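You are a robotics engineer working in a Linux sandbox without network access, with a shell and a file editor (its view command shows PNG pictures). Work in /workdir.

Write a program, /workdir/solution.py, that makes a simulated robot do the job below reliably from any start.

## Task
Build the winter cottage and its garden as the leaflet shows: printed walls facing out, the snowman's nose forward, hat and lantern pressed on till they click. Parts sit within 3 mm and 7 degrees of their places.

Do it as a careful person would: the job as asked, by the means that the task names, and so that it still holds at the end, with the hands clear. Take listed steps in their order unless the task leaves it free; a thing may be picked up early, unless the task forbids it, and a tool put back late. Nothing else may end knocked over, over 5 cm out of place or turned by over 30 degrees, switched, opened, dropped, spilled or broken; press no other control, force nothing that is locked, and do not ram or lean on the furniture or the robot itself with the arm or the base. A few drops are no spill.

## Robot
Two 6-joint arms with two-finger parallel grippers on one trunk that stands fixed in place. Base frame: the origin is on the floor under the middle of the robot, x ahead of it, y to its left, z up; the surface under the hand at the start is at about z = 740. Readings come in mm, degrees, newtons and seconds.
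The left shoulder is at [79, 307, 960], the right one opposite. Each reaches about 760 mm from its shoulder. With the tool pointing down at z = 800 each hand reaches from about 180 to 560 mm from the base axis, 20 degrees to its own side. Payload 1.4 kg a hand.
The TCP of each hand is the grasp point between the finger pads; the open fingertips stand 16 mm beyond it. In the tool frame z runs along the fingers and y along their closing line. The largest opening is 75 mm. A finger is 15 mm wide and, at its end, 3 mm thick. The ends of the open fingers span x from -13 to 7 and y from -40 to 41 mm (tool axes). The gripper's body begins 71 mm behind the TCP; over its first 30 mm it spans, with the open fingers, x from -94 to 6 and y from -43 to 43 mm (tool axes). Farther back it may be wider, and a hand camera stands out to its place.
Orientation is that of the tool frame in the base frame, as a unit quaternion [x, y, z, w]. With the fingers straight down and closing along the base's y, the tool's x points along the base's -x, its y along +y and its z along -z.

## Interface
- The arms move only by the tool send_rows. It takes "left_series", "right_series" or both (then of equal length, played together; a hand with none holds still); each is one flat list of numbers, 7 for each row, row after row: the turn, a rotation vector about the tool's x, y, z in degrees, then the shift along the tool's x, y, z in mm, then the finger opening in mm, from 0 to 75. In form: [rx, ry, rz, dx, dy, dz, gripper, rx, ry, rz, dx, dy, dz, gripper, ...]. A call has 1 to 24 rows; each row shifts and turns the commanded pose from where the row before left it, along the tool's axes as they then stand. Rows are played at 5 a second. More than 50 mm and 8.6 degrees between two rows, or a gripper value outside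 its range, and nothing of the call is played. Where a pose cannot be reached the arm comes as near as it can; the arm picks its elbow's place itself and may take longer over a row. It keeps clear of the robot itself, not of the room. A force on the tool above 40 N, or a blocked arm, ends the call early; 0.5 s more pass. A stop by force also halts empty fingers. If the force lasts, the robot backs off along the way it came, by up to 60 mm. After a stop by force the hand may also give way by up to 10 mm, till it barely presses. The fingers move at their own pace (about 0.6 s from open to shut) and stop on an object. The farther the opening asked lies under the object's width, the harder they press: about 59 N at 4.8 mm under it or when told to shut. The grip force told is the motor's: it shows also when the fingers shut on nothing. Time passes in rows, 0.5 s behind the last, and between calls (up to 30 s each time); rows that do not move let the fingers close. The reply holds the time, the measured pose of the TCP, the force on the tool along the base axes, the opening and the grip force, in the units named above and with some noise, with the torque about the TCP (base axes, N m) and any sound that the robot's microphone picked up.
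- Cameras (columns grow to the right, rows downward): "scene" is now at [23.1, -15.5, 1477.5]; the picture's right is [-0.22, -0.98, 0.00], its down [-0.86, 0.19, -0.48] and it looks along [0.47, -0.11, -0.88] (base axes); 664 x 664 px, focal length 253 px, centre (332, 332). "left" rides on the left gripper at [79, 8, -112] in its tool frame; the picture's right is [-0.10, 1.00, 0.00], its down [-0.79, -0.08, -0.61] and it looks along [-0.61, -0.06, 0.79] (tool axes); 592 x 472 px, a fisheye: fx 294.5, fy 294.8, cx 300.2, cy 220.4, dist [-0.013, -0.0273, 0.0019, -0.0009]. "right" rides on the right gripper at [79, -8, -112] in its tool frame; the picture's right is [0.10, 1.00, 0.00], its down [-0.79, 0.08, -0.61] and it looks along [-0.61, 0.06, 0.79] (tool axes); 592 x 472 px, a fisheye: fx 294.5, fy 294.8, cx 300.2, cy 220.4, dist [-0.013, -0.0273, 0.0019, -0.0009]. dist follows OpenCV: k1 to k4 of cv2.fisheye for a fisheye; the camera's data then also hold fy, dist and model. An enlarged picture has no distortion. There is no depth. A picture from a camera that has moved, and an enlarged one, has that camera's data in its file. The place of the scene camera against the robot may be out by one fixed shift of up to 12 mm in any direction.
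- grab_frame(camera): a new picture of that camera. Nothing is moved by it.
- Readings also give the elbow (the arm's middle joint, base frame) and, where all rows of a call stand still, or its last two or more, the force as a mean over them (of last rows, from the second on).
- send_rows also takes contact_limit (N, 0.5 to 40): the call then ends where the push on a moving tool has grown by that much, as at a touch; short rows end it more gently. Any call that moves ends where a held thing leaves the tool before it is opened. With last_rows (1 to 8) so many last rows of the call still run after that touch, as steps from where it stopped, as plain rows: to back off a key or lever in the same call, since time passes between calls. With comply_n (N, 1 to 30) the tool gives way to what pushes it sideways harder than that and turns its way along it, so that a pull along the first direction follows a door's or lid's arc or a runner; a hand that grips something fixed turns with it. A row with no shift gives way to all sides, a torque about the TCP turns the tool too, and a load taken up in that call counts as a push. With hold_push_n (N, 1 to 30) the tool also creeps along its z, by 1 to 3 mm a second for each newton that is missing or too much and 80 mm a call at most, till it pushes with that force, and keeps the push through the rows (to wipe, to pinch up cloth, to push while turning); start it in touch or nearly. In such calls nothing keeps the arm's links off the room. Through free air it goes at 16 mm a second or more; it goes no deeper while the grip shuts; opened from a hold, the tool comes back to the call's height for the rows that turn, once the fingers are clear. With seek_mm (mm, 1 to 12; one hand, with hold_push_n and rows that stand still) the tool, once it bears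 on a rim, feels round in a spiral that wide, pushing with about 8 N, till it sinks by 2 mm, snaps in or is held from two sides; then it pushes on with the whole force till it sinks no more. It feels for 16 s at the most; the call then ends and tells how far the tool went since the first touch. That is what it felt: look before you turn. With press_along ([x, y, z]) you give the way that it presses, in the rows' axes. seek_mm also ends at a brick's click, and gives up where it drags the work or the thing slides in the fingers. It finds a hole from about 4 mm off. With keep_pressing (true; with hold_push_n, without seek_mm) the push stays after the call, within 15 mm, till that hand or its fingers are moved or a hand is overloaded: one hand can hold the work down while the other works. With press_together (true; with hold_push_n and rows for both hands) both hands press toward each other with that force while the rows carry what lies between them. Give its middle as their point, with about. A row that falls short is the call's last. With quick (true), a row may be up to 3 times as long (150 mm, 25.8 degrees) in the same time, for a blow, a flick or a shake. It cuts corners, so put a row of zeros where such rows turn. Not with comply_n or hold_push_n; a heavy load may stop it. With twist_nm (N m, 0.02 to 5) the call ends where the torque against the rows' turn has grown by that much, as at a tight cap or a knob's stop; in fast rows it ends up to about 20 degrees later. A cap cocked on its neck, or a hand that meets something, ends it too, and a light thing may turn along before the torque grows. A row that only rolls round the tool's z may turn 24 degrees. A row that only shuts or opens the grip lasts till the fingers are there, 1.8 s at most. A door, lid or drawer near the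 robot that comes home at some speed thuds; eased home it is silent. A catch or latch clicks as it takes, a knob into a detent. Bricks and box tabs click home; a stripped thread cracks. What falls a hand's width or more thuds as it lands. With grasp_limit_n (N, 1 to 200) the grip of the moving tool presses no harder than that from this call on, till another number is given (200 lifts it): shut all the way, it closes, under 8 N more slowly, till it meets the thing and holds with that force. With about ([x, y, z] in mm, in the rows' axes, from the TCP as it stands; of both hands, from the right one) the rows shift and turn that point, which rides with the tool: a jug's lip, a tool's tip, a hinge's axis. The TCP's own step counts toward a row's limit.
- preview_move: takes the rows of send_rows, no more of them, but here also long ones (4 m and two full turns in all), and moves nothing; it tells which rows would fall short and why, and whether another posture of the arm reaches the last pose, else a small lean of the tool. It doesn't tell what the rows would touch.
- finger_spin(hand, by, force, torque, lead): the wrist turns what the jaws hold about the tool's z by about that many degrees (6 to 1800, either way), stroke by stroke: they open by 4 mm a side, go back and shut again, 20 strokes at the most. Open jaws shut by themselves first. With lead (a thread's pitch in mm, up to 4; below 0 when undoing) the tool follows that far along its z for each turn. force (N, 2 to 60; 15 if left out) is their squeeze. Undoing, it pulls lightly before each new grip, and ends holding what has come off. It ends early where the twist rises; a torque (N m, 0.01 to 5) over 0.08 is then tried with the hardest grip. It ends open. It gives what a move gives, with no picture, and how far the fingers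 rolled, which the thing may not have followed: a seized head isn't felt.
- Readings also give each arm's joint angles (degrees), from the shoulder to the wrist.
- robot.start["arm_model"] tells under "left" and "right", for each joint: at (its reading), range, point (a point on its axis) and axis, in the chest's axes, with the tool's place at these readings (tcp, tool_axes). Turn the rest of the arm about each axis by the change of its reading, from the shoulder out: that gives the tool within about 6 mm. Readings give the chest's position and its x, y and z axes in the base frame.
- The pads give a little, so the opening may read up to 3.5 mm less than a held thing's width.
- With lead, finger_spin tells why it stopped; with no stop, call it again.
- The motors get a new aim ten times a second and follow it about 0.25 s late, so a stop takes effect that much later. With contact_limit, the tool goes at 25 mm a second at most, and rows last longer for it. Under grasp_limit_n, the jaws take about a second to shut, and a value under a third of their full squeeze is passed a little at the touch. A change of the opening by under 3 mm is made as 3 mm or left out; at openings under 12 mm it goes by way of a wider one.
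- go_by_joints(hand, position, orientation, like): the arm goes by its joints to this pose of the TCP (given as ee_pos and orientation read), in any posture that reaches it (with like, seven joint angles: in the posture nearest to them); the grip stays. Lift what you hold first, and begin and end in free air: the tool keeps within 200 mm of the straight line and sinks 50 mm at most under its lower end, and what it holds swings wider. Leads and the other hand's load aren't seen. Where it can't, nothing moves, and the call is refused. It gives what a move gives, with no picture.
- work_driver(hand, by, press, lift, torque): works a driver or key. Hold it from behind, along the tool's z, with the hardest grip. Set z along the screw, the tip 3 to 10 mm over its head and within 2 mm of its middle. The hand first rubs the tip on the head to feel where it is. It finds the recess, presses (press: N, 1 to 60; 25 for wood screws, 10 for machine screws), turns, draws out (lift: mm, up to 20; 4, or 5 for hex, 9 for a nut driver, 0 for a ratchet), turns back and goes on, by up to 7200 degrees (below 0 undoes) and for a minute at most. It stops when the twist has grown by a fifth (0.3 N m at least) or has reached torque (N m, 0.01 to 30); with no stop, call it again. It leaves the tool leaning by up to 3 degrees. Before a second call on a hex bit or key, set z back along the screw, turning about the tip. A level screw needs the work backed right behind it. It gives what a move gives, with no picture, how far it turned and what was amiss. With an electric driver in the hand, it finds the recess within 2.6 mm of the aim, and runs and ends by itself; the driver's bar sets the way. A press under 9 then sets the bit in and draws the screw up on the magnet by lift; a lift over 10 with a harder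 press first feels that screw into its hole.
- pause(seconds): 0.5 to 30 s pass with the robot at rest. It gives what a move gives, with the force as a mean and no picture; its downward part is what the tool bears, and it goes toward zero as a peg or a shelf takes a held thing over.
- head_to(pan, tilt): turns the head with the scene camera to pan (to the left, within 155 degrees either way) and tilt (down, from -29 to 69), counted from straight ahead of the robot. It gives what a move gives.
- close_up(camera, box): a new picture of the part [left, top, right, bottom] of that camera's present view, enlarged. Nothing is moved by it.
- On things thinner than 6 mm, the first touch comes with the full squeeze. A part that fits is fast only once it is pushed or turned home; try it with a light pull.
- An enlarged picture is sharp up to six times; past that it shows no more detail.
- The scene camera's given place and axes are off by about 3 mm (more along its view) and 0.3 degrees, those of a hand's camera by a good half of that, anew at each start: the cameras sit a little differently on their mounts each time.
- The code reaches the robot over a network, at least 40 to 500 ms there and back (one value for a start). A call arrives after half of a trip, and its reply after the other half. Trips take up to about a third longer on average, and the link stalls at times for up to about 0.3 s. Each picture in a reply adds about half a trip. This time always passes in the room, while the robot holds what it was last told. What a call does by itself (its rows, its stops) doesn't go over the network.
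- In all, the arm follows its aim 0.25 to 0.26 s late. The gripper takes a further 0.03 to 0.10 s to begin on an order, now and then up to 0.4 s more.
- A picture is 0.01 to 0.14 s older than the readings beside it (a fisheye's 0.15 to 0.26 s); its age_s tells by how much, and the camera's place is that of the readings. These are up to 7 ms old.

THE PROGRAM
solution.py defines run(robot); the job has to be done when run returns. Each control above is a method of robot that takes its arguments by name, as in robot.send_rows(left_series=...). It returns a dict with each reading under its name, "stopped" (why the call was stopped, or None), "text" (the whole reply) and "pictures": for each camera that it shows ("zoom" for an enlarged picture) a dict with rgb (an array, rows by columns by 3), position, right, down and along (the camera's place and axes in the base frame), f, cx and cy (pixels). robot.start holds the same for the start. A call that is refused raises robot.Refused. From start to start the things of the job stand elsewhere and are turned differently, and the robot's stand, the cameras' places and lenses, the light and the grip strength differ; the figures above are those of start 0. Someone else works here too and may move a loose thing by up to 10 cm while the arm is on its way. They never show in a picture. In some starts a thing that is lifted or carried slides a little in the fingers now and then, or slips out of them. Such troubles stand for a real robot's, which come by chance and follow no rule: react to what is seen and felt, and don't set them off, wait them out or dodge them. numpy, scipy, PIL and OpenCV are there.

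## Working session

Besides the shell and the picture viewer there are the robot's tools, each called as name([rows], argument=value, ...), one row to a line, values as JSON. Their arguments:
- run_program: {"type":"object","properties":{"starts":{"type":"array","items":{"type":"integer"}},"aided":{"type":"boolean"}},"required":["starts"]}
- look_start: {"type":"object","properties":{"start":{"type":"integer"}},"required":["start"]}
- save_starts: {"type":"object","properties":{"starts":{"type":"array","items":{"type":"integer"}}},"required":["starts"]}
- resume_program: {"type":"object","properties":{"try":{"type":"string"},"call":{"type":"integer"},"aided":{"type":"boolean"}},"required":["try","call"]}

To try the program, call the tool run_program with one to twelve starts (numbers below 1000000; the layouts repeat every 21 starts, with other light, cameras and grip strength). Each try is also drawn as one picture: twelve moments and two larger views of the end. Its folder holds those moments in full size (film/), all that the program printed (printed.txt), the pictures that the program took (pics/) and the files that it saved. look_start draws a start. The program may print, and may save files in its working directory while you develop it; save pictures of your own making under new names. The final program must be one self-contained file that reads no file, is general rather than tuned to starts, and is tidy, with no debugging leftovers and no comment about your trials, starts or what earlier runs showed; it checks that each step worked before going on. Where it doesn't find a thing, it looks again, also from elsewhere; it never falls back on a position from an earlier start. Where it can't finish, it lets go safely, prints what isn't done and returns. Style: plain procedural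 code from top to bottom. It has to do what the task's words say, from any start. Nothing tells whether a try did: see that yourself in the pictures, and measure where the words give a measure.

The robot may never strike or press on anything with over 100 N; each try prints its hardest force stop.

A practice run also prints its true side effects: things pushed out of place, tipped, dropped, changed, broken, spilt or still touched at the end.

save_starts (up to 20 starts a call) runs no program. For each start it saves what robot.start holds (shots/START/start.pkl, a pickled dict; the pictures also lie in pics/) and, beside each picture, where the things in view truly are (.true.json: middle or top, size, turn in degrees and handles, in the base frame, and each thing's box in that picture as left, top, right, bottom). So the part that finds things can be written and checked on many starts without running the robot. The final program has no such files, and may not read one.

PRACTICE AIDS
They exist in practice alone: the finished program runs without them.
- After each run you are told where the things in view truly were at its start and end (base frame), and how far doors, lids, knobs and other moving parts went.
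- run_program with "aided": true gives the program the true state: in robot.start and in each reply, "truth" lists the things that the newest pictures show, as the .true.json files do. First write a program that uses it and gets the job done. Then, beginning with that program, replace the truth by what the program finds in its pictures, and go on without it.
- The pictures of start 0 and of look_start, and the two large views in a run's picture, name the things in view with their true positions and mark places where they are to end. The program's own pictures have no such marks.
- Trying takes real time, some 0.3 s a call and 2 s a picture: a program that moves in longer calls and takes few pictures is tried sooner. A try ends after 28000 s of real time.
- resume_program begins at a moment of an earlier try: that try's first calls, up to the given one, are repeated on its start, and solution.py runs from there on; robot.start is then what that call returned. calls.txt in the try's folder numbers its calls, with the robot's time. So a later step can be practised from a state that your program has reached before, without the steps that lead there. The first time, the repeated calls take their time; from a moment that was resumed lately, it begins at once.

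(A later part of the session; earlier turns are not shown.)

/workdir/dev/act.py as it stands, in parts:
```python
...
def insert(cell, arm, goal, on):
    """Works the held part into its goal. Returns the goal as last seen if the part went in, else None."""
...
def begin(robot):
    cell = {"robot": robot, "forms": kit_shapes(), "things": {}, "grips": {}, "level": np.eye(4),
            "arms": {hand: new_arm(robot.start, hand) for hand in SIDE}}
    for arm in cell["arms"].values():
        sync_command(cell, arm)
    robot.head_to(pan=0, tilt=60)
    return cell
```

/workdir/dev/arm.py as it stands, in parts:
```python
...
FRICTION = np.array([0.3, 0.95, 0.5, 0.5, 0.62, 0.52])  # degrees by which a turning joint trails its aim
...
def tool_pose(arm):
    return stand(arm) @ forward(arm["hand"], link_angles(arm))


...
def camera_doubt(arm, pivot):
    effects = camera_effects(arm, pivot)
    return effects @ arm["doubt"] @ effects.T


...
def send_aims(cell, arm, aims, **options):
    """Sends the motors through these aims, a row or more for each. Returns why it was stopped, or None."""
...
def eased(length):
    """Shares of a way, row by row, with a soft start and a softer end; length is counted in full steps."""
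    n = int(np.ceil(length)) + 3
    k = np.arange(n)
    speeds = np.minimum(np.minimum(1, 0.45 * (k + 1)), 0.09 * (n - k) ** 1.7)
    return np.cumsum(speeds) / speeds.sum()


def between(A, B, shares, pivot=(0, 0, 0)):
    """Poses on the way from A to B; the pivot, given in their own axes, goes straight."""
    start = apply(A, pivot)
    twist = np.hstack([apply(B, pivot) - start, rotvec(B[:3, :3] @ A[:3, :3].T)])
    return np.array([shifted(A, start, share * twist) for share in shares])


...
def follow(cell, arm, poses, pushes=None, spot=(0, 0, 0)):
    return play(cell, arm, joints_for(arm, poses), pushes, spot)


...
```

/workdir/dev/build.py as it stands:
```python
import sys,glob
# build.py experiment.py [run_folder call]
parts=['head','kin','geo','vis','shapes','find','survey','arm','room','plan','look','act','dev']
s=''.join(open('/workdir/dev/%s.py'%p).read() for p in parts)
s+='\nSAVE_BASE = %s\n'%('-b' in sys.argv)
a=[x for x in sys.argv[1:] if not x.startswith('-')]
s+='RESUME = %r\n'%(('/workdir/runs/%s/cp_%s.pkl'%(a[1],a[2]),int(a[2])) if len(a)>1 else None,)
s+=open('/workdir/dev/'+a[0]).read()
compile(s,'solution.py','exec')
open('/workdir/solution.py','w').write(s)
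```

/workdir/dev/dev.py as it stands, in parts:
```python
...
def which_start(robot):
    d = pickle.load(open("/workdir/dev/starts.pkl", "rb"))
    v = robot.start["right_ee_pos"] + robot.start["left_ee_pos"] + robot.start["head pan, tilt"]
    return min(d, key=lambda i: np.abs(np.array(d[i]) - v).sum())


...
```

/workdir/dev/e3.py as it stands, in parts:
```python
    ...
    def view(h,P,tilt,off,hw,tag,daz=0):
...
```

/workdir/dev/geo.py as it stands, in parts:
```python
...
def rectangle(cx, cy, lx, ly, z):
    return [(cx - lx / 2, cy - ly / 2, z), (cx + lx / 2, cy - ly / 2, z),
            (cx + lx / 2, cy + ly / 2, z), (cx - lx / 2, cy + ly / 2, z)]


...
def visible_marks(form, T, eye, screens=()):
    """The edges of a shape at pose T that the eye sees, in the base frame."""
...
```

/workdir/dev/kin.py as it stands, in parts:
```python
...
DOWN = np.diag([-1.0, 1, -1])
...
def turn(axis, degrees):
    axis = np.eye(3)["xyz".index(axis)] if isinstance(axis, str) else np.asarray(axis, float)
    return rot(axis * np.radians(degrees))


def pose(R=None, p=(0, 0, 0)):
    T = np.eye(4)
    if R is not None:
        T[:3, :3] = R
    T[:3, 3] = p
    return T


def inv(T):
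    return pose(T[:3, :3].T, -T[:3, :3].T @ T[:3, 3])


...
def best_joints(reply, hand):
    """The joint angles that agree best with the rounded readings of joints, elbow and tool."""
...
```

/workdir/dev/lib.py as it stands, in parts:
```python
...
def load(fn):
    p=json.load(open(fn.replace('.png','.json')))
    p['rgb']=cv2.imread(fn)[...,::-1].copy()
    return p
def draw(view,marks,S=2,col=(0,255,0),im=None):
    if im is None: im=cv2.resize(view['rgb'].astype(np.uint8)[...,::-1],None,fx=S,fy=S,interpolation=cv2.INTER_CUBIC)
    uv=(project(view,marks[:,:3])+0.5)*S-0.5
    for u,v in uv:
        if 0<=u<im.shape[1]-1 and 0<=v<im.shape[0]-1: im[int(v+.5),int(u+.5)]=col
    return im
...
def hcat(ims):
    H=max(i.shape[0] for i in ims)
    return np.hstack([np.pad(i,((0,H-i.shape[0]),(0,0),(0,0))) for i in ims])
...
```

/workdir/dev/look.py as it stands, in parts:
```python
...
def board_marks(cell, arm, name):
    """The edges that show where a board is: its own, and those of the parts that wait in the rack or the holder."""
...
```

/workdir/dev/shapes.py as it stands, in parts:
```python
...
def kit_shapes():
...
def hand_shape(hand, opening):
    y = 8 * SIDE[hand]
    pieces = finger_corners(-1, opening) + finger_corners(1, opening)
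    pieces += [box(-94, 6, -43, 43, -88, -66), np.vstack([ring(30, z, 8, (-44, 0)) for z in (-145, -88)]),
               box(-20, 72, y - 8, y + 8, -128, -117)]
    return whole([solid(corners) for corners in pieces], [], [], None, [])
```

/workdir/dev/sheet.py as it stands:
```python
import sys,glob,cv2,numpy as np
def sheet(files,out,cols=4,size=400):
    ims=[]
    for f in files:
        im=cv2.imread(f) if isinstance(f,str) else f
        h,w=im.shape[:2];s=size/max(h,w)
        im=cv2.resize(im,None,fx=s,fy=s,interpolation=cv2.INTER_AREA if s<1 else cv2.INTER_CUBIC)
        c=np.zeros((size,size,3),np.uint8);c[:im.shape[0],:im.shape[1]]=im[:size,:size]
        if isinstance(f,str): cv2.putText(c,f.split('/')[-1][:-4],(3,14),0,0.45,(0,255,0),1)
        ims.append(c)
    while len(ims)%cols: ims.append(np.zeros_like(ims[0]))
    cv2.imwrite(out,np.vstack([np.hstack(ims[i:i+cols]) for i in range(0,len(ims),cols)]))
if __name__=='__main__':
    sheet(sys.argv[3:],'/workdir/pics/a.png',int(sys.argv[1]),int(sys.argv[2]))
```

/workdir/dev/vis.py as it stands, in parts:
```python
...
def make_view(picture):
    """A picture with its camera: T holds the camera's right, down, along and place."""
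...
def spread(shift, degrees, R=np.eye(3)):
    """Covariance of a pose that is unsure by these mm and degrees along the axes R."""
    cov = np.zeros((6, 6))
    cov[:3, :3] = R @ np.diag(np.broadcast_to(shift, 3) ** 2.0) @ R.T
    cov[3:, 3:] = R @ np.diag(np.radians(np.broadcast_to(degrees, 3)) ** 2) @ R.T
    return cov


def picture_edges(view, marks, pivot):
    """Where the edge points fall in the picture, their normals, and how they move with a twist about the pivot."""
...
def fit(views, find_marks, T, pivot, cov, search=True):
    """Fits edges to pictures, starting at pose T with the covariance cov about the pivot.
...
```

```bash
cd /workdir; tail -22 runs/016_start13/solution.py; python3 - <<'EOF'
import pickle,numpy as np
np.set_printoptions(precision=2,suppress=True,linewidth=200,formatter={'float':lambda x:'%5.2f'%x})
L=pickle.load(open('runs/016_start13/log.pkl','rb'))
print(len(L),L[0])
EOF
```

```text
    cell = begin(robot)
    LOG = []
    def send(tag, rows):
        rows = np.array([list(r) + [75] for r in rows], float).ravel().tolist()
        r = robot.send_rows(left_series=rows, right_series=rows)
        LOG.append((tag, {k: v for k, v in r.items() if k != "pictures"}))
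        pickle.dump(LOG, open("log.pkl", "wb"))
    arm = cell["arms"]["right"]
    follow(cell, arm, between(tool_pose(arm), pose(DOWN, (545, -220, 900)), eased(8)))
    Z = [[0] * 6] * 5
    X = lambda d: [0, 0, 0, d, 0, 0]
    Y = lambda d: [0, 0, 0, 0, d, 0]
    send("degauss", [[0, 0, 0, a * 0.8, a * 0.6, a] for a in np.diff(np.hstack([0, 9 * 0.8 ** np.arange(16) * (-1) ** np.arange(16), 0]))] + Z)
    for k in range(6): send("zero", Z)
    send("x-", [X(-1)] + Z)
    for k in range(20): send("x stair", [X(0.1)] + Z)
    send("x-", [X(-1)] + Z)
    for k in range(8): send("x wiggle", [X(1), X(-1)] + Z)
    for k in range(5): send("x saw", [X(0.15), X(0.15), X(-0.3)] * 6 + Z)
    send("y-", [Y(-0.8)] + Z)
    for k in range(16): send("y stair", [Y(0.1)] + Z)
    for k in range(10): send("big", [[0, 0, 0, 6, 6, -8], [0] * 6, [0, 0, 0, -3, -3, 4], [0, 0, 0, -3, -3, 4]] + Z)
69 ('degauss', {'stopped': None, 'text': "t: 7.4\nleft_ee_pos: [285.8, 432.5, 965.3]\nleft_orientation: [-0.003, 1.0, 0.01, -0.006]\nleft_contact_force: [-3.0, 0.3, -1.7]\nleft_torque: [0.06, -0.06, -0.04]\nleft_width: 75.0\nleft_grip_force: 0.1\nleft_joint angles: [-25.5, 6.4, 0.0, 101.3, 72.5, 91.3, -25.2]\nleft_elbow: [104.9, 320.9, 1222.0]\nright_ee_pos: [527.9, -223.5, 893.1]\nright_orientation: [0.0, 1.0, 0.003, 0.028]\nright_contact_force: [1.3, 0.7, 1.2]\nright_torque: [0.07, 0.04, -0.05]\nright_width: 75.0\nright_grip_force: 0.0\nright_joint angles: [8.5, 66.0, 0.0, 22.2, 88.6, 90.0, 8.5]\nright_elbow: [318.2, -261.0, 1067.9]\nright hand out of reach, approached as far as the arm can: row 2 (row 2: joint 4 at its end (1 is at the shoulder); short by 8.0 mm and 0.0 degrees)\nleft joints allow a turn about the tool's z of: [90.0, -150.0]\nright joints allow a turn about the tool's z of: [110.0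, -130.0]\nchest position: [-0.0, -0.0, 960.1]\nchest axes: [[1.0, 0.0, 0.0], [0.0, 1.0, 0.0], [0.0, 0.0, 1.0]]\nhead pan, tilt: [0.1, 60.1]", 't': 7.4, 'left_ee_pos': [285.8, 432.5, 965.3], 'left_orientation': [-0.003, 1.0, 0.01, -0.006], 'left_contact_force': [-3.0, 0.3, -1.7], 'left_torque': [0.06, -0.06, -0.04], 'left_width': 75.0, 'left_grip_force': 0.1, 'left_joint angles': [-25.5, 6.4, 0.0, 101.3, 72.5, 91.3, -25.2], 'left_elbow': [104.9, 320.9, 1222.0], 'right_ee_pos': [527.9, -223.5, 893.1], 'right_orientation': [0.0, 1.0, 0.003, 0.028], 'right_contact_force': [1.3, 0.7, 1.2], 'right_torque': [0.07, 0.04, -0.05], 'right_width': 75.0, 'right_grip_force': 0.0, 'right_joint angles': [8.5, 66.0, 0.0, 22.2, 88.6, 90.0, 8.5], 'right_elbow': [318.2, -261.0, 1067.9], 'right hand out of reach, approached as far as the arm can': 'row 2 (row 2: joint 4 at its end (1 is at the shoulder); short by 8.0 mm and 0.0 degrees)', "left joints allow a turn about the tool's z of": [90.0, -150.0], "right joints allow a turn about the tool's z of": [110.0, -130.0], 'chest position': [-0.0, -0.0, 960.1], 'chest axes': [[1.0, 0.0, 0.0], [0.0, 1.0, 0.0], [0.0, 0.0, 1.0]], 'head pan, tilt': [0.1, 60.1]})
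```

```bash
cd /workdir; tail -26 runs/017_start13/solution.py | head -24 | cut -c1-200; python3 - <<'EOF'
import pickle,numpy as np
np.set_printoptions(precision=2,suppress=True,linewidth=200,formatter={'float':lambda x:'%5.2f'%x})
L=pickle.load(open('runs/017_start13/log.pkl','rb'))
print(len(L),str(L[0])[:200])
EOF
```

```text
        experiment(Spy(robot))
    except Exception:
        say("CRASH", traceback.format_exc().split("solution.py")[-1][:400])
        open("crash.txt", "w").write(traceback.format_exc())

SAVE_BASE = False
RESUME = None
def experiment(robot):
    cell = begin(robot)
    LOG = []
    arm = cell["arms"]["right"]
    follow(cell, arm, between(tool_pose(arm), pose(DOWN, (470, -220, 900)), eased(8)))
    E = np.eye(6)
    for j in (4, 3):
        for tag in ("plain", "j2", "joints", "own"):
            send_aims(cell, arm, [arm["aim"] + E[j] * 1.0])
            for k in range(14):
                a = arm["aim"] + E[j] * 0.08
                if tag == "plain": send_aims(cell, arm, [a])
                if tag == "j2": send_aims(cell, arm, [a + 0.45 * E[1] * (1 if arm["aim"][1] < arm["q"][1] else -1), a])
                if tag == "own": send_aims(cell, arm, [a - 0.6 * E[j], a])
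                if tag == "joints":
                    T = forward("right", a); arm["aim"] = a
                    note_reply(arm, robot.go_by_joints(hand="right", position=T[:3, 3].tolist(), orientation=Rotation.from_matrix(T[:3, :3]).as_quat().tolist()))
112 (4, 'plain', array([ 9.75, 46.55, 58.57, 75.76, 91.55,  9.55]), array([ 9.99, 45.90, 58.82, 75.71, 90.80,  9.80]), 8.5)
```

```bash
cd /workdir; python3 - <<'EOF'
import pickle,numpy as np
np.set_printoptions(precision=2,suppress=True,linewidth=200,formatter={'float':lambda x:'%5.2f'%x})
L=pickle.load(open('runs/017_start13/log.pkl','rb'))
q0=L[55][3]
for k,(j,tag,aim,q,t) in enumerate(L):
    if j==3 and tag in('plain','own'): print(j+1,tag,'aim',(aim-q0)[1:4],'q',(q-q0)[:5],'lag',(aim-q)[1:4],'%.1f'%t)
L=pickle.load(open('runs/016_start13/log.pkl','rb'))
import sys;sys.path.insert(0,'dev')
from lib import best_joints
q0=best_joints(L[0][1],'left')
for tag,r in L[:30]: print(tag,best_joints(r,'left')-q0,np.array(r['left_ee_pos']),r['left_contact_force'])
EOF
```

```text
4 plain aim [ 0.36 -0.24  1.22] q [ 0.04 -0.04  0.07  0.50  0.02] lag [ 0.41 -0.31  0.72] 64.8
4 plain aim [ 0.36 -0.24  1.30] q [ 0.07  0.06 -0.00  0.96  0.00] lag [ 0.31 -0.24  0.34] 65.7
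4 plain aim [ 0.36 -0.24  1.38] q [ 0.04  0.06 -0.04  1.01 -0.02] lag [ 0.30 -0.20  0.37] 66.5
4 plain aim [ 0.36 -0.24  1.46] q [ 0.04  0.06 -0.04  1.01 -0.02] lag [ 0.30 -0.20  0.45] 67.4
4 plain aim [ 0.36 -0.24  1.54] q [ 0.04  0.04 -0.01  0.95 -0.02] lag [ 0.33 -0.24  0.59] 68.2
4 plain aim [ 0.36 -0.24  1.62] q [ 0.04  0.04 -0.01  0.95 -0.02] lag [ 0.33 -0.24  0.67] 69.1
4 plain aim [ 0.36 -0.24  1.70] q [ 0.04  0.05 -0.00  0.94 -0.02] lag [ 0.32 -0.24  0.75] 69.9
4 plain aim [ 0.36 -0.24  1.78] q [ 0.12  0.03  0.00  1.59  0.08] lag [ 0.34 -0.24  0.19] 70.7
4 plain aim [ 0.36 -0.24  1.86] q [ 0.06  0.02 -0.02  1.67  0.01] lag [ 0.35 -0.22  0.19] 71.6
4 plain aim [ 0.36 -0.24  1.94] q [ 0.06  0.03 -0.02  1.67  0.01] lag [ 0.34 -0.23  0.27] 72.4
4 plain aim [ 0.36 -0.24  2.02] q [ 0.02  0.04  0.00  1.77  0.03] lag [ 0.32 -0.25  0.24] 73.3
4 plain aim [ 0.36 -0.24  2.10] q [ 0.03  0.05 -0.01  1.76  0.02] lag [ 0.32 -0.24  0.34] 74.1
4 plain aim [ 0.36 -0.24  2.18] q [ 0.00  0.02 -0.02  1.75 -0.00] lag [ 0.34 -0.23  0.42] 75.0
4 plain aim [ 0.36 -0.24  2.26] q [-0.01  0.03 -0.00  1.78 -0.00] lag [ 0.33 -0.24  0.48] 75.8
4 own aim [ 0.36 -0.24  7.58] q [ 0.00  0.07  0.20  6.65  0.10] lag [ 0.29 -0.45  0.93] 106.1
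4 own aim [ 0.36 -0.24  7.66] q [ 0.04  0.19  0.09  7.11  0.08] lag [ 0.18 -0.33  0.54] 107.2
4 own aim [ 0.36 -0.24  7.74] q [ 0.03  0.14  0.15  7.24  0.08] lag [ 0.22 -0.40  0.50] 108.2
4 own aim [ 0.36 -0.24  7.82] q [-0.08  0.21  0.08  7.57 -0.02] lag [ 0.15 -0.33  0.25] 109.2
4 own aim [ 0.36 -0.24  7.90] q [ 0.09  0.11  0.18  7.49  0.10] lag [ 0.25 -0.42  0.41] 110.3
4 own aim [ 0.36 -0.24  7.98] q [ 0.05  0.09  0.04  7.57  0.12] lag [ 0.27 -0.28  0.41] 111.3
4 own aim [ 0.36 -0.24  8.06] q [ 0.02  0.12  0.09  7.60  0.09] lag [ 0.25 -0.33  0.46] 112.4
4 own aim [ 0.36 -0.24  8.14] q [ 0.08  0.11  0.16  7.57  0.10] lag [ 0.25 -0.40  0.56] 113.4
4 own aim [ 0.36 -0.24  8.22] q [-0.01  0.17  0.17  8.01  0.09] lag [ 0.19 -0.42  0.21] 114.5
4 own aim [ 0.36 -0.24  8.30] q [ 0.05  0.12  0.19  7.90  0.11] lag [ 0.25 -0.43  0.40] 115.5
4 own aim [ 0.36 -0.24  8.38] q [-0.05  0.03  0.28  7.86  0.11] lag [ 0.33 -0.52  0.52] 116.5
4 own aim [ 0.36 -0.24  8.46] q [ 0.05  0.05  0.36  7.80  0.12] lag [ 0.31 -0.60  0.66] 117.6
4 own aim [ 0.36 -0.24  8.54] q [ 0.02  0.10  0.28  7.91  0.09] lag [ 0.27 -0.53  0.63] 118.8
4 own aim [ 0.36 -0.24  8.62] q [ 0.03  0.10  0.28  7.91  0.08] lag [ 0.27 -0.52  0.71] 119.9
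degauss [0. 0. 0. 0. 0. 0.] [285.8 432.5 965.3] [-3.0, 0.3, -1.7]
zero [ 0.06  0.03 -0.03 -0.06  0.02 -0.  ] [286.2 432.5 965.2] [-4.0, -0.9, -1.6]
zero [ 0.06  0.02 -0.03 -0.06  0.02 -0.  ] [286.2 432.5 965.3] [-3.8, -0.7, -1.0]
zero [ 0.07  0.06 -0.07 -0.04  0.02 -0.  ] [286.3 432.5 965.3] [-3.6, -0.8, -2.6]
zero [ 0.07  0.06 -0.07 -0.05  0.02 -0.  ] [286.4 432.5 965.3] [-3.2, -0.7, -1.6]
zero [ 0.08  0.06 -0.09 -0.06  0.01  0.  ] [286.5 432.5 965.4] [-3.9, -0.7, -1.4]
zero [ 0.08  0.06 -0.1  -0.07  0.01  0.  ] [286.6 432.5 965.4] [-2.8, -0.9, -1.2]
x- [ 0.24  0.25 -0.19 -0.03  0.04  0.1 ] [287.1 432.  965. ] [-4.4, -1.2, -2.0]
x stair [ 0.25  0.24 -0.2  -0.03  0.03  0.1 ] [287.2 432.  965.1] [-3.1, -1.3, -1.2]
x stair [ 0.25  0.23 -0.22 -0.04  0.03  0.1 ] [287.3 432.  965.2] [-3.6, -1.0, -1.8]
x stair [ 0.26  0.26 -0.26 -0.02  0.02  0.1 ] [287.4 432.  965.2] [-2.8, -0.6, -1.7]
x stair [ 0.26  0.25 -0.27 -0.02  0.02  0.1 ] [287.5 432.  965.3] [-3.4, -1.5, -2.3]
x stair [ 0.3   0.27 -0.28 -0.05 -0.01  0.11] [287.8 431.8 965.2] [-2.0, 0.6, -0.1]
x stair [ 0.36  0.26 -0.29 -0.04  0.02  0.2 ] [287.9 431.6 965.3] [-3.7, 0.3, -1.5]
x stair [ 0.36  0.26 -0.29 -0.04  0.02  0.2 ] [287.9 431.6 965.3] [-2.5, -0.5, -0.4]
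x stair [ 0.37  0.29 -0.33 -0.03  0.01  0.2 ] [288.  431.6 965.3] [-2.6, 0.0, -0.3]
x stair [ 0.37  0.29 -0.34 -0.04  0.01  0.2 ] [288.1 431.6 965.3] [-2.6, -0.5, -0.7]
x stair [ 0.3   0.28 -0.35 -0.03 -0.01  0.21] [288.  431.8 965.4] [-2.2, -0.4, -0.1]
x stair [ 0.3   0.28 -0.35 -0.03 -0.01  0.21] [288.  431.8 965.4] [-1.9, -1.3, 0.3]
x stair [ 0.31  0.28 -0.35 -0.03 -0.02  0.21] [288.  431.7 965.4] [-0.7, 0.1, -0.5]
x stair [ 0.32  0.28 -0.35 -0.04 -0.02  0.21] [288.1 431.7 965.4] [-2.1, 0.4, -0.7]
x stair [ 0.32  0.28 -0.35 -0.04 -0.02  0.21] [288.1 431.7 965.4] [-1.6, -0.3, 0.6]
x stair [ 0.36  0.28 -0.35 -0.03  0.02  0.2 ] [288.1 431.7 965.4] [-1.0, 0.0, -0.8]
x stair [ 0.36  0.31 -0.38  0.01  0.02  0.2 ] [288.1 431.7 965.4] [-1.6, -0.1, -1.2]
x stair [ 0.36  0.3  -0.39  0.02  0.02  0.2 ] [288.1 431.7 965.5] [-1.1, -0.2, -1.1]
x stair [ 0.36  0.3  -0.39  0.02  0.02  0.2 ] [288.1 431.7 965.5] [-1.3, -0.8, -0.2]
x stair [ 0.4   0.3  -0.39  0.01 -0.01  0.3 ] [288.3 431.4 965.5] [-0.9, 0.8, -1.3]
x stair [ 0.4   0.3  -0.39  0.01 -0.01  0.3 ] [288.3 431.4 965.5] [-1.1, 0.2, -0.6]
x- [ 0.4   0.3  -0.39  0.01 -0.01  0.3 ] [288.3 431.4 965.5] [-0.8, 0.4, 0.1]
x wiggle [ 0.38  0.3  -0.39  0.01  0.01  0.3 ] [288.2 431.5 965.5] [-1.5, -0.8, -0.4]
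```

```bash
cd /workdir; python3 dev/sheet.py 3 520 runs/019_start13/fit_0070_window_gable.jpg runs/019_start13/fit_0080_held_window_gable.jpg runs/019_start13/fit_0136_held_window_gable.jpg runs/019_start15/fit_0206_held_hat.jpg runs/019_start15/fit_0208_base.jpg runs/019_start15/fit_0140_held_lantern.jpg
```

```text
(no output)
```

View /workdir/pics/a.png

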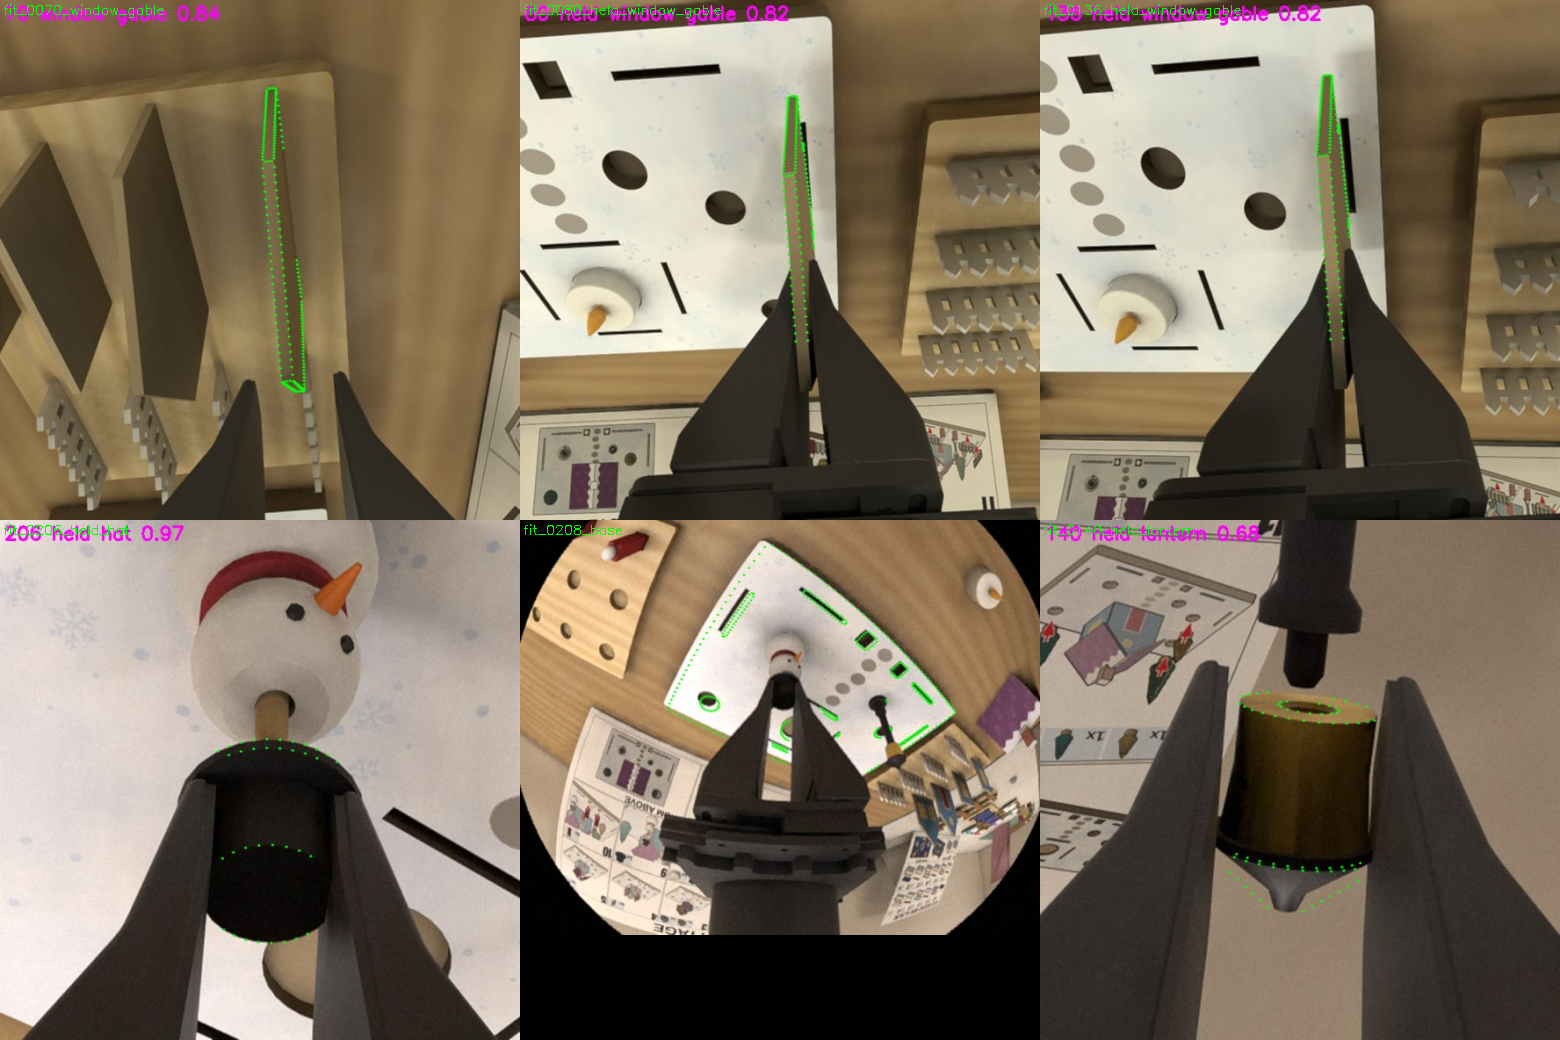

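```bash
cd /workdir; cat > /tmp/a.py <<'EOF'
import sys;sys.path.insert(0,'/workdir/dev')
from lib import *
run='/workdir/runs/019_start15'
L=pickle.load(open(run+'/fits.pkl','rb'))
fs=sorted(f for f in glob.glob(run+'/pics/*.png') if not os.path.basename(f).startswith('000'))
F=kit_shapes();ims=[]
for e in L:
    if e['tag']=='board base' and e['n'] in (206,208,222):
        k=e['pic']-1
        while 'zoom' in fs[k]: k-=1
        p=load(fs[k]);v=make_view(p)
        print(e['n'],os.path.basename(fs[k]),p.get('age_s'),'q',e['q'],'share %.2f'%e['share'],'cam',e['cam'][:3,3],'told',v['T'][:3,3],e['T'][:3,3])
        v['T']=e['cam']
        if len(ims)<2 and (e['n']!=206 or not ims): ims.append(draw(v,visible_marks(F['base'],e['T'],v['T'][:3,3]),2)[:700,250:1100])
cv2.imwrite('/workdir/pics/a.png',hcat(ims))
EOF
python3 /tmp/a.py
```

```text
206 239_right.png 0.222 q [25.23 41.49 78.5  51.1  88.99 -1.6 ] share 0.87 cam [ 376.21 -169.34  940.64] told [ 368.3 -166.   942. ] [498.32 -45.86 757.63]
208 242_right.png 0.205 q [25.13 44.28 76.38 52.5  88.89 -2.4 ] share 0.38 cam [ 378.69 -167.41  933.46] told [ 372.4 -166.4  934.4] [498.19 -45.98 758.28]
208 242_right.png 0.205 q [25.13 44.28 76.38 52.5  88.89 -2.4 ] share 0.42 cam [ 378.69 -167.41  933.46] told [ 372.4 -166.4  934.4] [498.77 -40.88 758.24]
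222 256_right.png 0.222 q [ 25.45  40.08  80.61  48.63  86.89 -10.9 ] share 0.41 cam [ 385.09 -182.68  938.71] told [ 377.3 -179.9  939.5] [499.21 -46.13 759.39]
222 256_right.png 0.222 q [ 25.45  40.08  80.61  48.63  86.89 -10.9 ] share 0.44 cam [ 385.09 -182.68  938.71] told [ 377.3 -179.9  939.5] [499.82 -44.89 756.92]
```

View /workdir/pics/a.png

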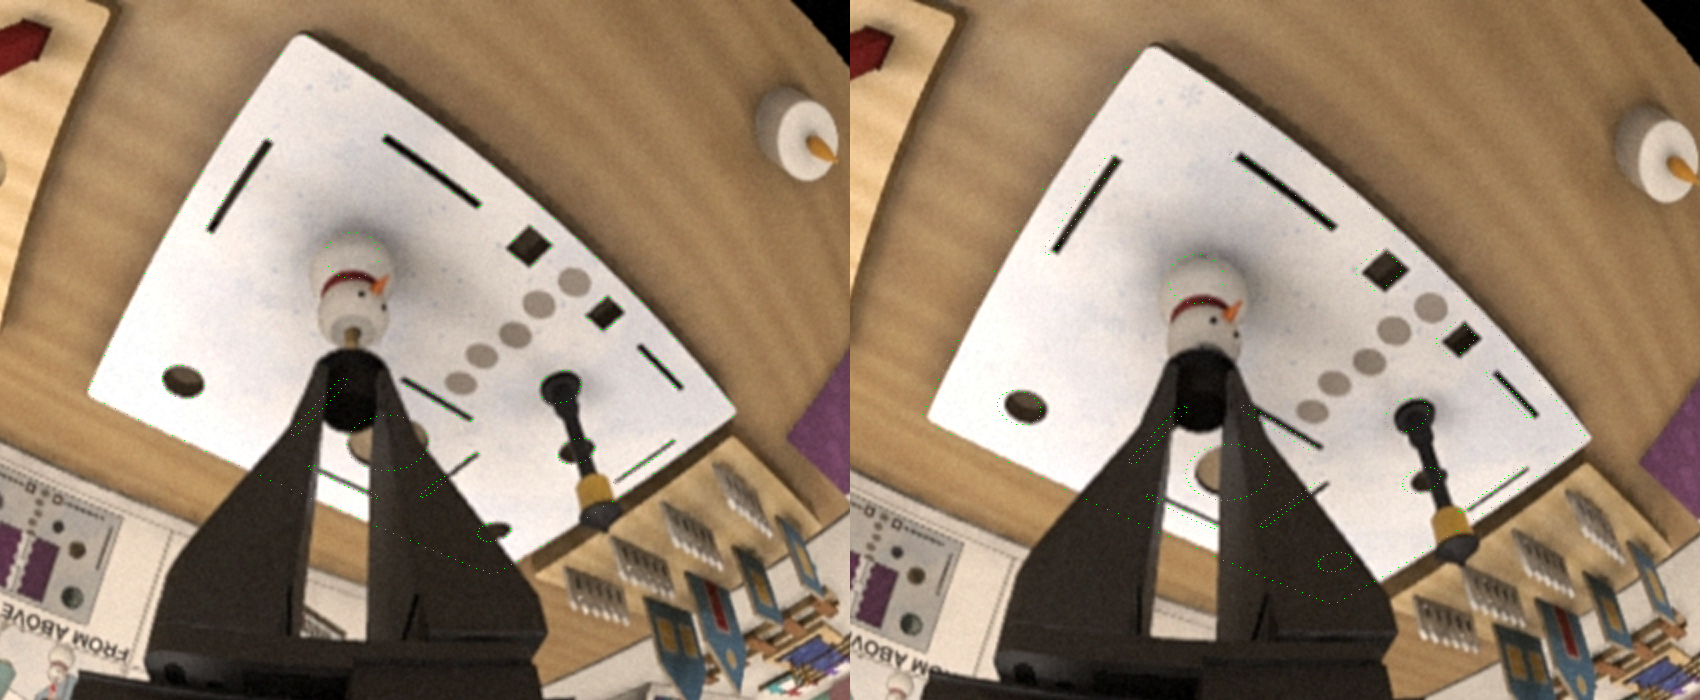

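```bash
cd /workdir; cat > /tmp/a.py <<'EOF'
import sys;sys.path.insert(0,'/workdir/dev')
from lib import *
run='/workdir/runs/019_start15'
L=pickle.load(open(run+'/fits.pkl','rb'))
fs=sorted(f for f in glob.glob(run+'/pics/*.png') if not os.path.basename(f).startswith('000'))
F=kit_shapes()
cp=pickle.load(open(run+'/cp_189.pkl','rb'));T0=cp['things']['base']['T']
a=cp['arms']['right'];print(a['errors'][-5:],np.sqrt(np.diag(a['doubt']))[-5:]);a=cp['arms']['left'];print(a['errors'][-5:])
seen=set()
for e in L:
    if e['tag']=='board base' and e['n'] in (206,208,222) and e['n'] not in seen:
        seen.add(e['n']);k=e['pic']-1
        while 'zoom' in fs[k]: k-=1
        v=make_view(load(fs[k]));v['T']=e['cam'];print(e['n'],e['way'])
        tool=e['cam']@inv(e['seat']);scr=[(hand_shape('right',14),tool,3)]
        marks=lambda view,T:visible_marks(F['base'],T,view['T'][:3,3],scr)
        for sh,an in(((.5,.5,.5),.1),((2,2,1),.2),((2,2,2),.6),((10,10,.5),(.1,.1,3)),((10,10,2),(.5,.5,3))):
            f=fit([v],marks,T0,e['pivot'],spread(sh,an));print('  ',sh,an,'%.2f'%f['share'],f['twist'][:3],np.degrees(f['twist'][3:]))
EOF
python3 /tmp/a.py
```

```text
[ 0.06  0.09 -0.17 -0.01  0.01] [0.12 0.12 0.06 0.07 0.04]
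[ 0.08 -0.04 -0.17 -0.11 -0.08]
206 [ 1.  1.  1. -1.  1.  1.]
   (0.5, 0.5, 0.5) 0.1 0.83 [ 0.72 -0.26 -0.01] [-0.02 -0.01 -0.04]
   (2, 2, 1) 0.2 0.85 [ 0.92 -0.33 -0.11] [-0.01  0.02 -0.01]
   (2, 2, 2) 0.6 0.85 [ 0.93 -0.28  0.04] [-0.05  0.09 -0.03]
   (10, 10, 0.5) (0.1, 0.1, 3) 0.85 [ 0.9  -0.34 -0.09] [-0.01  0.01 -0.02]
   (10, 10, 2) (0.5, 0.5, 3) 0.85 [ 0.95 -0.31 -0.02] [-0.03  0.08 -0.02]
208 [-1.  1. -1.  1. -1. -1.]
   (0.5, 0.5, 0.5) 0.1 0.58 [-0.72  0.88  0.4 ] [0.07 0.03 0.06]
   (2, 2, 1) 0.2 0.84 [-0.83  1.92  0.27] [0.02 0.   0.19]
   (2, 2, 2) 0.6 0.84 [-0.75  1.83  0.28] [ 0.05 -0.03  0.34]
   (10, 10, 0.5) (0.1, 0.1, 3) 0.84 [-0.71  1.91  0.16] [ 0.02 -0.01  0.35]
   (10, 10, 2) (0.5, 0.5, 3) 0.85 [-0.75  1.9   0.39] [ 0.01 -0.02  0.36]
222 [ 1. -1. -1.  1. -1. -1.]
   (0.5, 0.5, 0.5) 0.1 0.84 [-0.04  0.5   0.13] [0.04 0.01 0.02]
   (2, 2, 1) 0.2 0.85 [-0.04  0.57  0.27] [0.07 0.04 0.03]
   (2, 2, 2) 0.6 0.85 [0.03 0.52 0.33] [0.1  0.1  0.05]
   (10, 10, 0.5) (0.1, 0.1, 3) 0.85 [-0.03  0.61  0.12] [0.03 0.01 0.04]
   (10, 10, 2) (0.5, 0.5, 3) 0.85 [0.02 0.54 0.34] [0.09 0.1  0.05]
```

```bash
cd /workdir; cat >> /tmp/a.py <<'EOF'
print()
cell=cp;cell['forms']=F
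for t in cell['things'].values(): t['form']=F[t['kind']]
cell['things']['hat']['T']=None
arm=cell['arms']['right']
for e in L:
    if e['tag']=='board base' and e['n'] in (208,222):
        k=e['pic']-1;vs=[]
        while 'zoom' in fs[k]: vs.append(make_view(load(fs[k])));k-=1
        vs.insert(0,make_view(load(fs[k])))
        for v in vs: v['T']=e['cam']
        arm.update(q=e['q'],way=e['way'],width=12.8)
        marks=board_marks(cell,arm,'base')
        print(e['n'],len(vs),'run',e['twist'][:3],'%.2f'%e['share'],[len(picture_edges(v,marks(v,T0),e['pivot'])['uv']) for v in vs])
        for sh,an in((.25,.05),(10,3)):
            cov=2*(camera_doubt(arm,e['pivot'])+spread((sh,sh,.15),(.05,.05,an)))
            for search in (True,False):
                f=fit(vs,marks,T0,e['pivot'],cov,search);print('  ',sh,search,'%.2f'%f['share'],f['twist'][:3],np.degrees(f['twist'][3:]),np.sqrt(np.diag(cov))[:3])
EOF
python3 /tmp/a.py | tail -21
```

```text
208 1 run [ 0.89 -0.43  0.24] 0.38 [364]
   0.25 True 0.86 [-0.49  1.31  0.35] [0.15 0.07 0.26] [1.69 1.93 1.72]
   0.25 False 0.86 [-0.49  1.31  0.35] [0.15 0.07 0.26] [1.69 1.93 1.72]
   10 True 0.89 [-0.33  1.33  0.29] [0.16 0.1  0.36] [14.24 14.27  1.72]
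   10 False 0.88 [-0.35  1.33  0.3 ] [0.15 0.1  0.35] [14.24 14.27  1.72]
208 1 run [2.15 4.28 0.17] 0.42 [364]
   0.25 True 0.86 [-0.49  1.31  0.35] [0.15 0.07 0.26] [1.69 1.93 1.72]
   0.25 False 0.86 [-0.49  1.31  0.35] [0.15 0.07 0.26] [1.69 1.93 1.72]
   10 True 0.89 [-0.33  1.33  0.29] [0.16 0.1  0.36] [14.24 14.27  1.72]
   10 False 0.88 [-0.35  1.33  0.3 ] [0.15 0.1  0.35] [14.24 14.27  1.72]
222 2 run [ 1.64 -0.58  1.13] 0.41 [353, 40]
   0.25 True 0.82 [ 0.44  0.67 -0.41] [0.16 0.05 0.09] [1.77 1.7  1.71]
   0.25 False 0.82 [ 0.45  0.67 -0.43] [0.16 0.05 0.09] [1.77 1.7  1.71]
   10 True 0.84 [ 0.64  0.69 -0.33] [0.14 0.19 0.14] [14.25 14.24  1.71]
   10 False 0.83 [ 0.65  0.68 -0.33] [0.14 0.19 0.15] [14.25 14.24  1.71]
222 2 run [ 2.93  0.61 -0.87] 0.44 [353, 40]
   0.25 True 0.82 [ 0.44  0.67 -0.41] [0.16 0.05 0.09] [1.77 1.7  1.71]
   0.25 False 0.82 [ 0.45  0.67 -0.43] [0.16 0.05 0.09] [1.77 1.7  1.71]
   10 True 0.84 [ 0.64  0.69 -0.33] [0.14 0.19 0.14] [14.25 14.24  1.71]
   10 False 0.83 [ 0.65  0.68 -0.33] [0.14 0.19 0.15] [14.25 14.24  1.71]
```

```bash
cd /workdir/dev; cat > e13.py <<'EOF'
def experiment(robot):
    cell = begin(robot)
    LOG = []
    start = which_start(robot)
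    rng = np.random.default_rng(start)
    arm = cell["arms"]["left" if start == 2 else "right"]
    T = {13: pose(DOWN, (470, -220, 900)), 15: pose(turn("z", 20) @ turn("y", -35) @ DOWN, (500, -130, 900)), 2: pose(turn("z", 40) @ turn("y", -15) @ DOWN, (420, 60, 900))}[start]
    follow(cell, arm, between(tool_pose(arm), T, eased(12)))
    home = arm["q"]
    send_aims(cell, arm, [home] * 3)
    for k in range(110):
        q = arm["q"]
        s = np.where(np.abs(q - home) > 1.2, np.sign(home - q), rng.choice([-1, 1], 6))
        a = s * (FRICTION + rng.uniform(-0.1, 1.0, 6) * np.array([0.5, 0.7, 0.9, 1, 1, 1]))
        shape = k % 2
        if k % 4 < 2: a = a * (np.arange(6) == k // 4 % 6)
        rest = q + np.sign(a) * np.maximum(np.abs(a) - FRICTION, 0) * (0.5, 1)[shape]
        send_aims(cell, arm, [q] + [q + a] * (1, 3)[shape] + [rest])
        LOG.append((shape, q, a, rest, arm["q"]))
        pickle.dump(LOG, open("log.pkl", "wb"))
EOF
python3 build.py e13.py
```

```text
(no output)
```

run_program(starts=[13,15,2])

```text
start 13: the program ran to its end; ended at 169 s after 115 calls; force stops 0; side effects: none; picture: runs/020_start13/film.png
truly, at the start (base frame, mm): snowy garden base middle [470.0, -60.0, 749.0], turned -90.0 degrees; door gable middle [518.0, 258.0, 800.0], turned -90.0 degrees; window gable middle [558.0, 258.0, 800.0], turned -90.0 degrees; side wall middle [438.0, 258.0, 780.0], turned -90.0 degrees; side wall middle [478.0, 258.0, 780.0], turned -90.0 degrees; picket fence middle [438.0, 154.0, 767.0], turned -90.0 degrees; picket fence middle [478.0, 154.0, 767.0], turned -90.0 degrees; picket fence middle [518.0, 154.0, 767.0], turned -90.0 degrees; picket fence middle [558.0, 154.0, 767.0], turned -90.0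 degrees; cottage roof middle [301.0, 184.0, 778.0], turned -18.0 degrees; battery tea light middle [330.0, 13.0, 758.0], turned -85.0 degrees; green paper tree middle [594.0, -191.0, 788.0], turned 3.0 degrees; teal paper tree middle [693.0, -326.0, 779.0], turned 136.0 degrees; gold paper tree middle [320.0, -208.0, 770.0], turned 3.0 degrees; snowman body middle [712.0, -447.0, 772.0], turned -165.0 degrees; snowman head middle [358.0, -353.0, 749.0], turned 156.0 degrees
truly, at the end (base frame, mm): snowy garden base middle [470.0, -60.0, 749.0], turned -90.0 degrees; door gable middle [518.0, 258.0, 800.0], turned -90.0 degrees; window gable middle [558.0, 258.0, 800.0], turned -90.0 degrees; side wall middle [438.0, 258.0, 780.0], turned -90.0 degrees; side wall middle [478.0, 258.0, 780.0], turned -90.0 degrees; picket fence middle [438.0, 154.0, 767.0], turned -90.0 degrees; picket fence middle [478.0, 154.0, 767.0], turned -90.0 degrees; picket fence middle [518.0, 154.0, 767.0], turned -90.0 degrees; picket fence middle [558.0, 154.0, 767.0], turned -90.0 degrees; cottage roof middle [301.0, 184.0, 778.0], turned -18.0 degrees; battery tea light middle [330.0, 13.0, 758.0], turned -85.0 degrees; green paper tree middle [594.0, -191.0, 788.0], turned 3.0 degrees; teal paper tree middle [693.0, -326.0, 779.0], turned 136.0 degrees; gold paper tree middle [320.0, -208.0, 770.0], turned 3.0 degrees; snowman body middle [712.0, -447.0, 772.0], turned -165.0 degrees; snowman head middle [358.0, -353.0, 749.0], turned 156.0 degrees

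start 15: the program ran to its end; ended at 160 s after 115 calls; force stops 0; side effects: none; picture: runs/020_start15/film.png
truly, at the start (base frame, mm): snowy garden base middle [489.0, -45.0, 749.0], turned -92.0 degrees; door gable middle [511.0, 255.0, 800.0], turned -88.0 degrees; window gable middle [551.0, 256.0, 800.0], turned -88.0 degrees; side wall middle [431.0, 253.0, 780.0], turned -88.0 degrees; side wall middle [471.0, 254.0, 780.0], turned -88.0 degrees; picket fence middle [434.0, 149.0, 767.0], turned -88.0 degrees; picket fence middle [474.0, 150.0, 767.0], turned -88.0 degrees; picket fence middle [514.0, 151.0, 767.0], turned -88.0 degrees; picket fence middle [554.0, 152.0, 767.0], turned -88.0 degrees; cottage roof middle [332.0, 194.0, 778.0], turned -66.0 degrees; battery tea light middle [296.0, -11.0, 758.0], turned 107.0 degrees; green paper tree middle [346.0, -323.0, 788.0], turned 42.0 degrees; teal paper tree middle [360.0, -245.0, 779.0], turned -71.0 degrees; gold paper tree middle [563.0, -472.0, 770.0], turned 128.0 degrees; snowman body middle [675.0, -349.0, 772.0], turned 51.0 degrees; snowman head middle [267.0, 49.0, 749.0], turned 136.0 degrees
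truly, at the end (base frame, mm): snowy garden base middle [489.0, -45.0, 749.0], turned -92.0 degrees; door gable middle [511.0, 255.0, 800.0], turned -88.0 degrees; window gable middle [551.0, 256.0, 800.0], turned -88.0 degrees; side wall middle [431.0, 253.0, 780.0], turned -88.0 degrees; side wall middle [471.0, 254.0, 780.0], turned -88.0 degrees; picket fence middle [434.0, 149.0, 767.0], turned -88.0 degrees; picket fence middle [474.0, 150.0, 767.0], turned -88.0 degrees; picket fence middle [514.0, 151.0, 767.0], turned -88.0 degrees; picket fence middle [554.0, 152.0, 767.0], turned -88.0 degrees; cottage roof middle [332.0, 194.0, 778.0], turned -66.0 degrees; battery tea light middle [296.0, -11.0, 758.0], turned 107.0 degrees; green paper tree middle [346.0, -323.0, 788.0], turned 42.0 degrees; teal paper tree middle [360.0, -245.0, 779.0], turned -71.0 degrees; gold paper tree middle [563.0, -472.0, 770.0], turned 128.0 degrees; snowman body middle [675.0, -349.0, 772.0], turned 51.0 degrees; snowman head middle [267.0, 49.0, 749.0], turned 136.0 degrees

start 2: the program ran to its end; ended at 164 s after 115 calls; force stops 0; side effects: none; picture: runs/020_start2/film.png
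truly, at the start (base frame, mm): snowy garden base middle [436.0, -49.0, 749.0], turned -95.0 degrees; door gable middle [456.0, 260.0, 800.0], turned -87.0 degrees; window gable middle [495.0, 262.0, 800.0], turned -87.0 degrees; side wall middle [376.0, 255.0, 780.0], turned -87.0 degrees; side wall middle [416.0, 258.0, 780.0], turned -87.0 degrees; picket fence middle [382.0, 151.0, 767.0], turned -87.0 degrees; picket fence middle [422.0, 154.0, 767.0], turned -87.0 degrees; picket fence middle [462.0, 156.0, 767.0], turned -87.0 degrees; picket fence middle [502.0, 159.0, 767.0], turned -87.0 degrees; cottage roof middle [259.0, 193.0, 778.0], turned -86.0 degrees; battery tea light middle [248.0, 28.0, 758.0], turned -26.0 degrees; green paper tree middle [291.0, -320.0, 788.0], turned -99.0 degrees; teal paper tree middle [304.0, -235.0, 779.0], turned -44.0 degrees; snowman body middle [309.0, -401.0, 772.0], turned -17.0 degrees; snowman head middle [280.0, -138.0, 749.0], turned 177.0 degrees; lamp post middle [508.0, -304.0, 780.0], turned -142.0 degrees
truly, at the end (base frame, mm): snowy garden base middle [436.0, -49.0, 749.0], turned -95.0 degrees; door gable middle [456.0, 260.0, 800.0], turned -87.0 degrees; window gable middle [495.0, 262.0, 800.0], turned -87.0 degrees; side wall middle [376.0, 255.0, 780.0], turned -87.0 degrees; side wall middle [416.0, 258.0, 780.0], turned -87.0 degrees; picket fence middle [382.0, 151.0, 767.0], turned -87.0 degrees; picket fence middle [422.0, 154.0, 767.0], turned -87.0 degrees; picket fence middle [462.0, 156.0, 767.0], turned -87.0 degrees; picket fence middle [502.0, 159.0, 767.0], turned -87.0 degrees; cottage roof middle [259.0, 193.0, 778.0], turned -86.0 degrees; battery tea light middle [248.0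, 28.0, 758.0], turned -26.0 degrees; green paper tree middle [291.0, -320.0, 788.0], turned -99.0 degrees; teal paper tree middle [304.0, -235.0, 779.0], turned -44.0 degrees; snowman body middle [309.0, -401.0, 772.0], turned -17.0 degrees; snowman head middle [280.0, -138.0, 749.0], turned 177.0 degrees; lamp post middle [508.0, -304.0, 780.0], turned -142.0 degrees
```

```bash
cd /workdir; python3 -c "import matplotlib; print(matplotlib.__version__)" 2>&1 | tail -1; cat > /tmp/a.py <<'EOF'
import pickle,numpy as np,cv2
np.set_printoptions(precision=2,suppress=True,linewidth=200)
W=260;im=np.full((2*W+0,6*W,3),255,np.uint8)
for c,s in zip(((0,0,255),(0,150,0),(255,0,0)),(13,15,2)):
    L=pickle.load(open(f'runs/020_start{s}/log.pkl','rb'))
    X=[[] for _ in range(6)]
    for shape,q,a,rest,q2 in L:
        d=q2-q;single=(a!=0).sum()==1
        for j in range(6):
            if a[j]:
                x,y=int(j*W+W/2+a[j]*W/4),int(shape*W+W/2-d[j]*W/3.2)
                cv2.circle(im,(x,y),4 if single else 2,c,1 if single else -1)
                if single: X[j].append(d)
    print(s,'cross rms');print(np.array([np.sqrt((np.array(x)**2).mean(0)) for x in X]))
for j in range(6):
    for r in range(2):
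        cv2.rectangle(im,(j*W,r*W),(j*W+W,r*W+W),(0,0,0))
        for t in np.arange(-1.5,1.6,.5):
            cv2.line(im,(int(j*W+W/2+t*W/4),r*W),(int(j*W+W/2+t*W/4),r*W+W),(200,200,200) if t else (0,0,0))
            cv2.line(im,(j*W,int(r*W+W/2+t*W/3.2)),(j*W+W,int(r*W+W/2+t*W/3.2)),(200,200,200) if t else (0,0,0))
cv2.imwrite('pics/a.png',im)
EOF
python3 /tmp/a.py
```

```text
ModuleNotFoundError: No module named 'matplotlib'
13 cross rms
[[0.15 0.04 0.06 0.09 0.03 0.05]
 [0.04 0.26 0.14 0.14 0.06 0.  ]
 [0.04 0.03 0.52 0.13 0.04 0.03]
 [0.06 0.06 0.12 0.41 0.07 0.04]
 [0.08 0.06 0.08 0.12 0.39 0.07]
 [0.05 0.04 0.05 0.1  0.04 0.58]]
15 cross rms
[[0.13 0.03 0.03 0.04 0.08 0.03]
 [0.13 0.17 0.08 0.17 0.07 0.06]
 [0.07 0.02 0.44 0.16 0.08 0.03]
 [0.1  0.05 0.06 0.43 0.08 0.05]
 [0.13 0.03 0.04 0.15 0.68 0.07]
 [0.07 0.02 0.06 0.1  0.05 0.57]]
2 cross rms
[[0.14 0.02 0.03 0.03 0.02 0.05]
 [0.05 0.22 0.15 0.19 0.07 0.06]
 [0.06 0.05 0.53 0.18 0.04 0.05]
 [0.08 0.05 0.07 0.56 0.06 0.06]
 [0.06 0.05 0.07 0.09 0.61 0.03]
 [0.07 0.06 0.1  0.05 0.04 0.55]]
```

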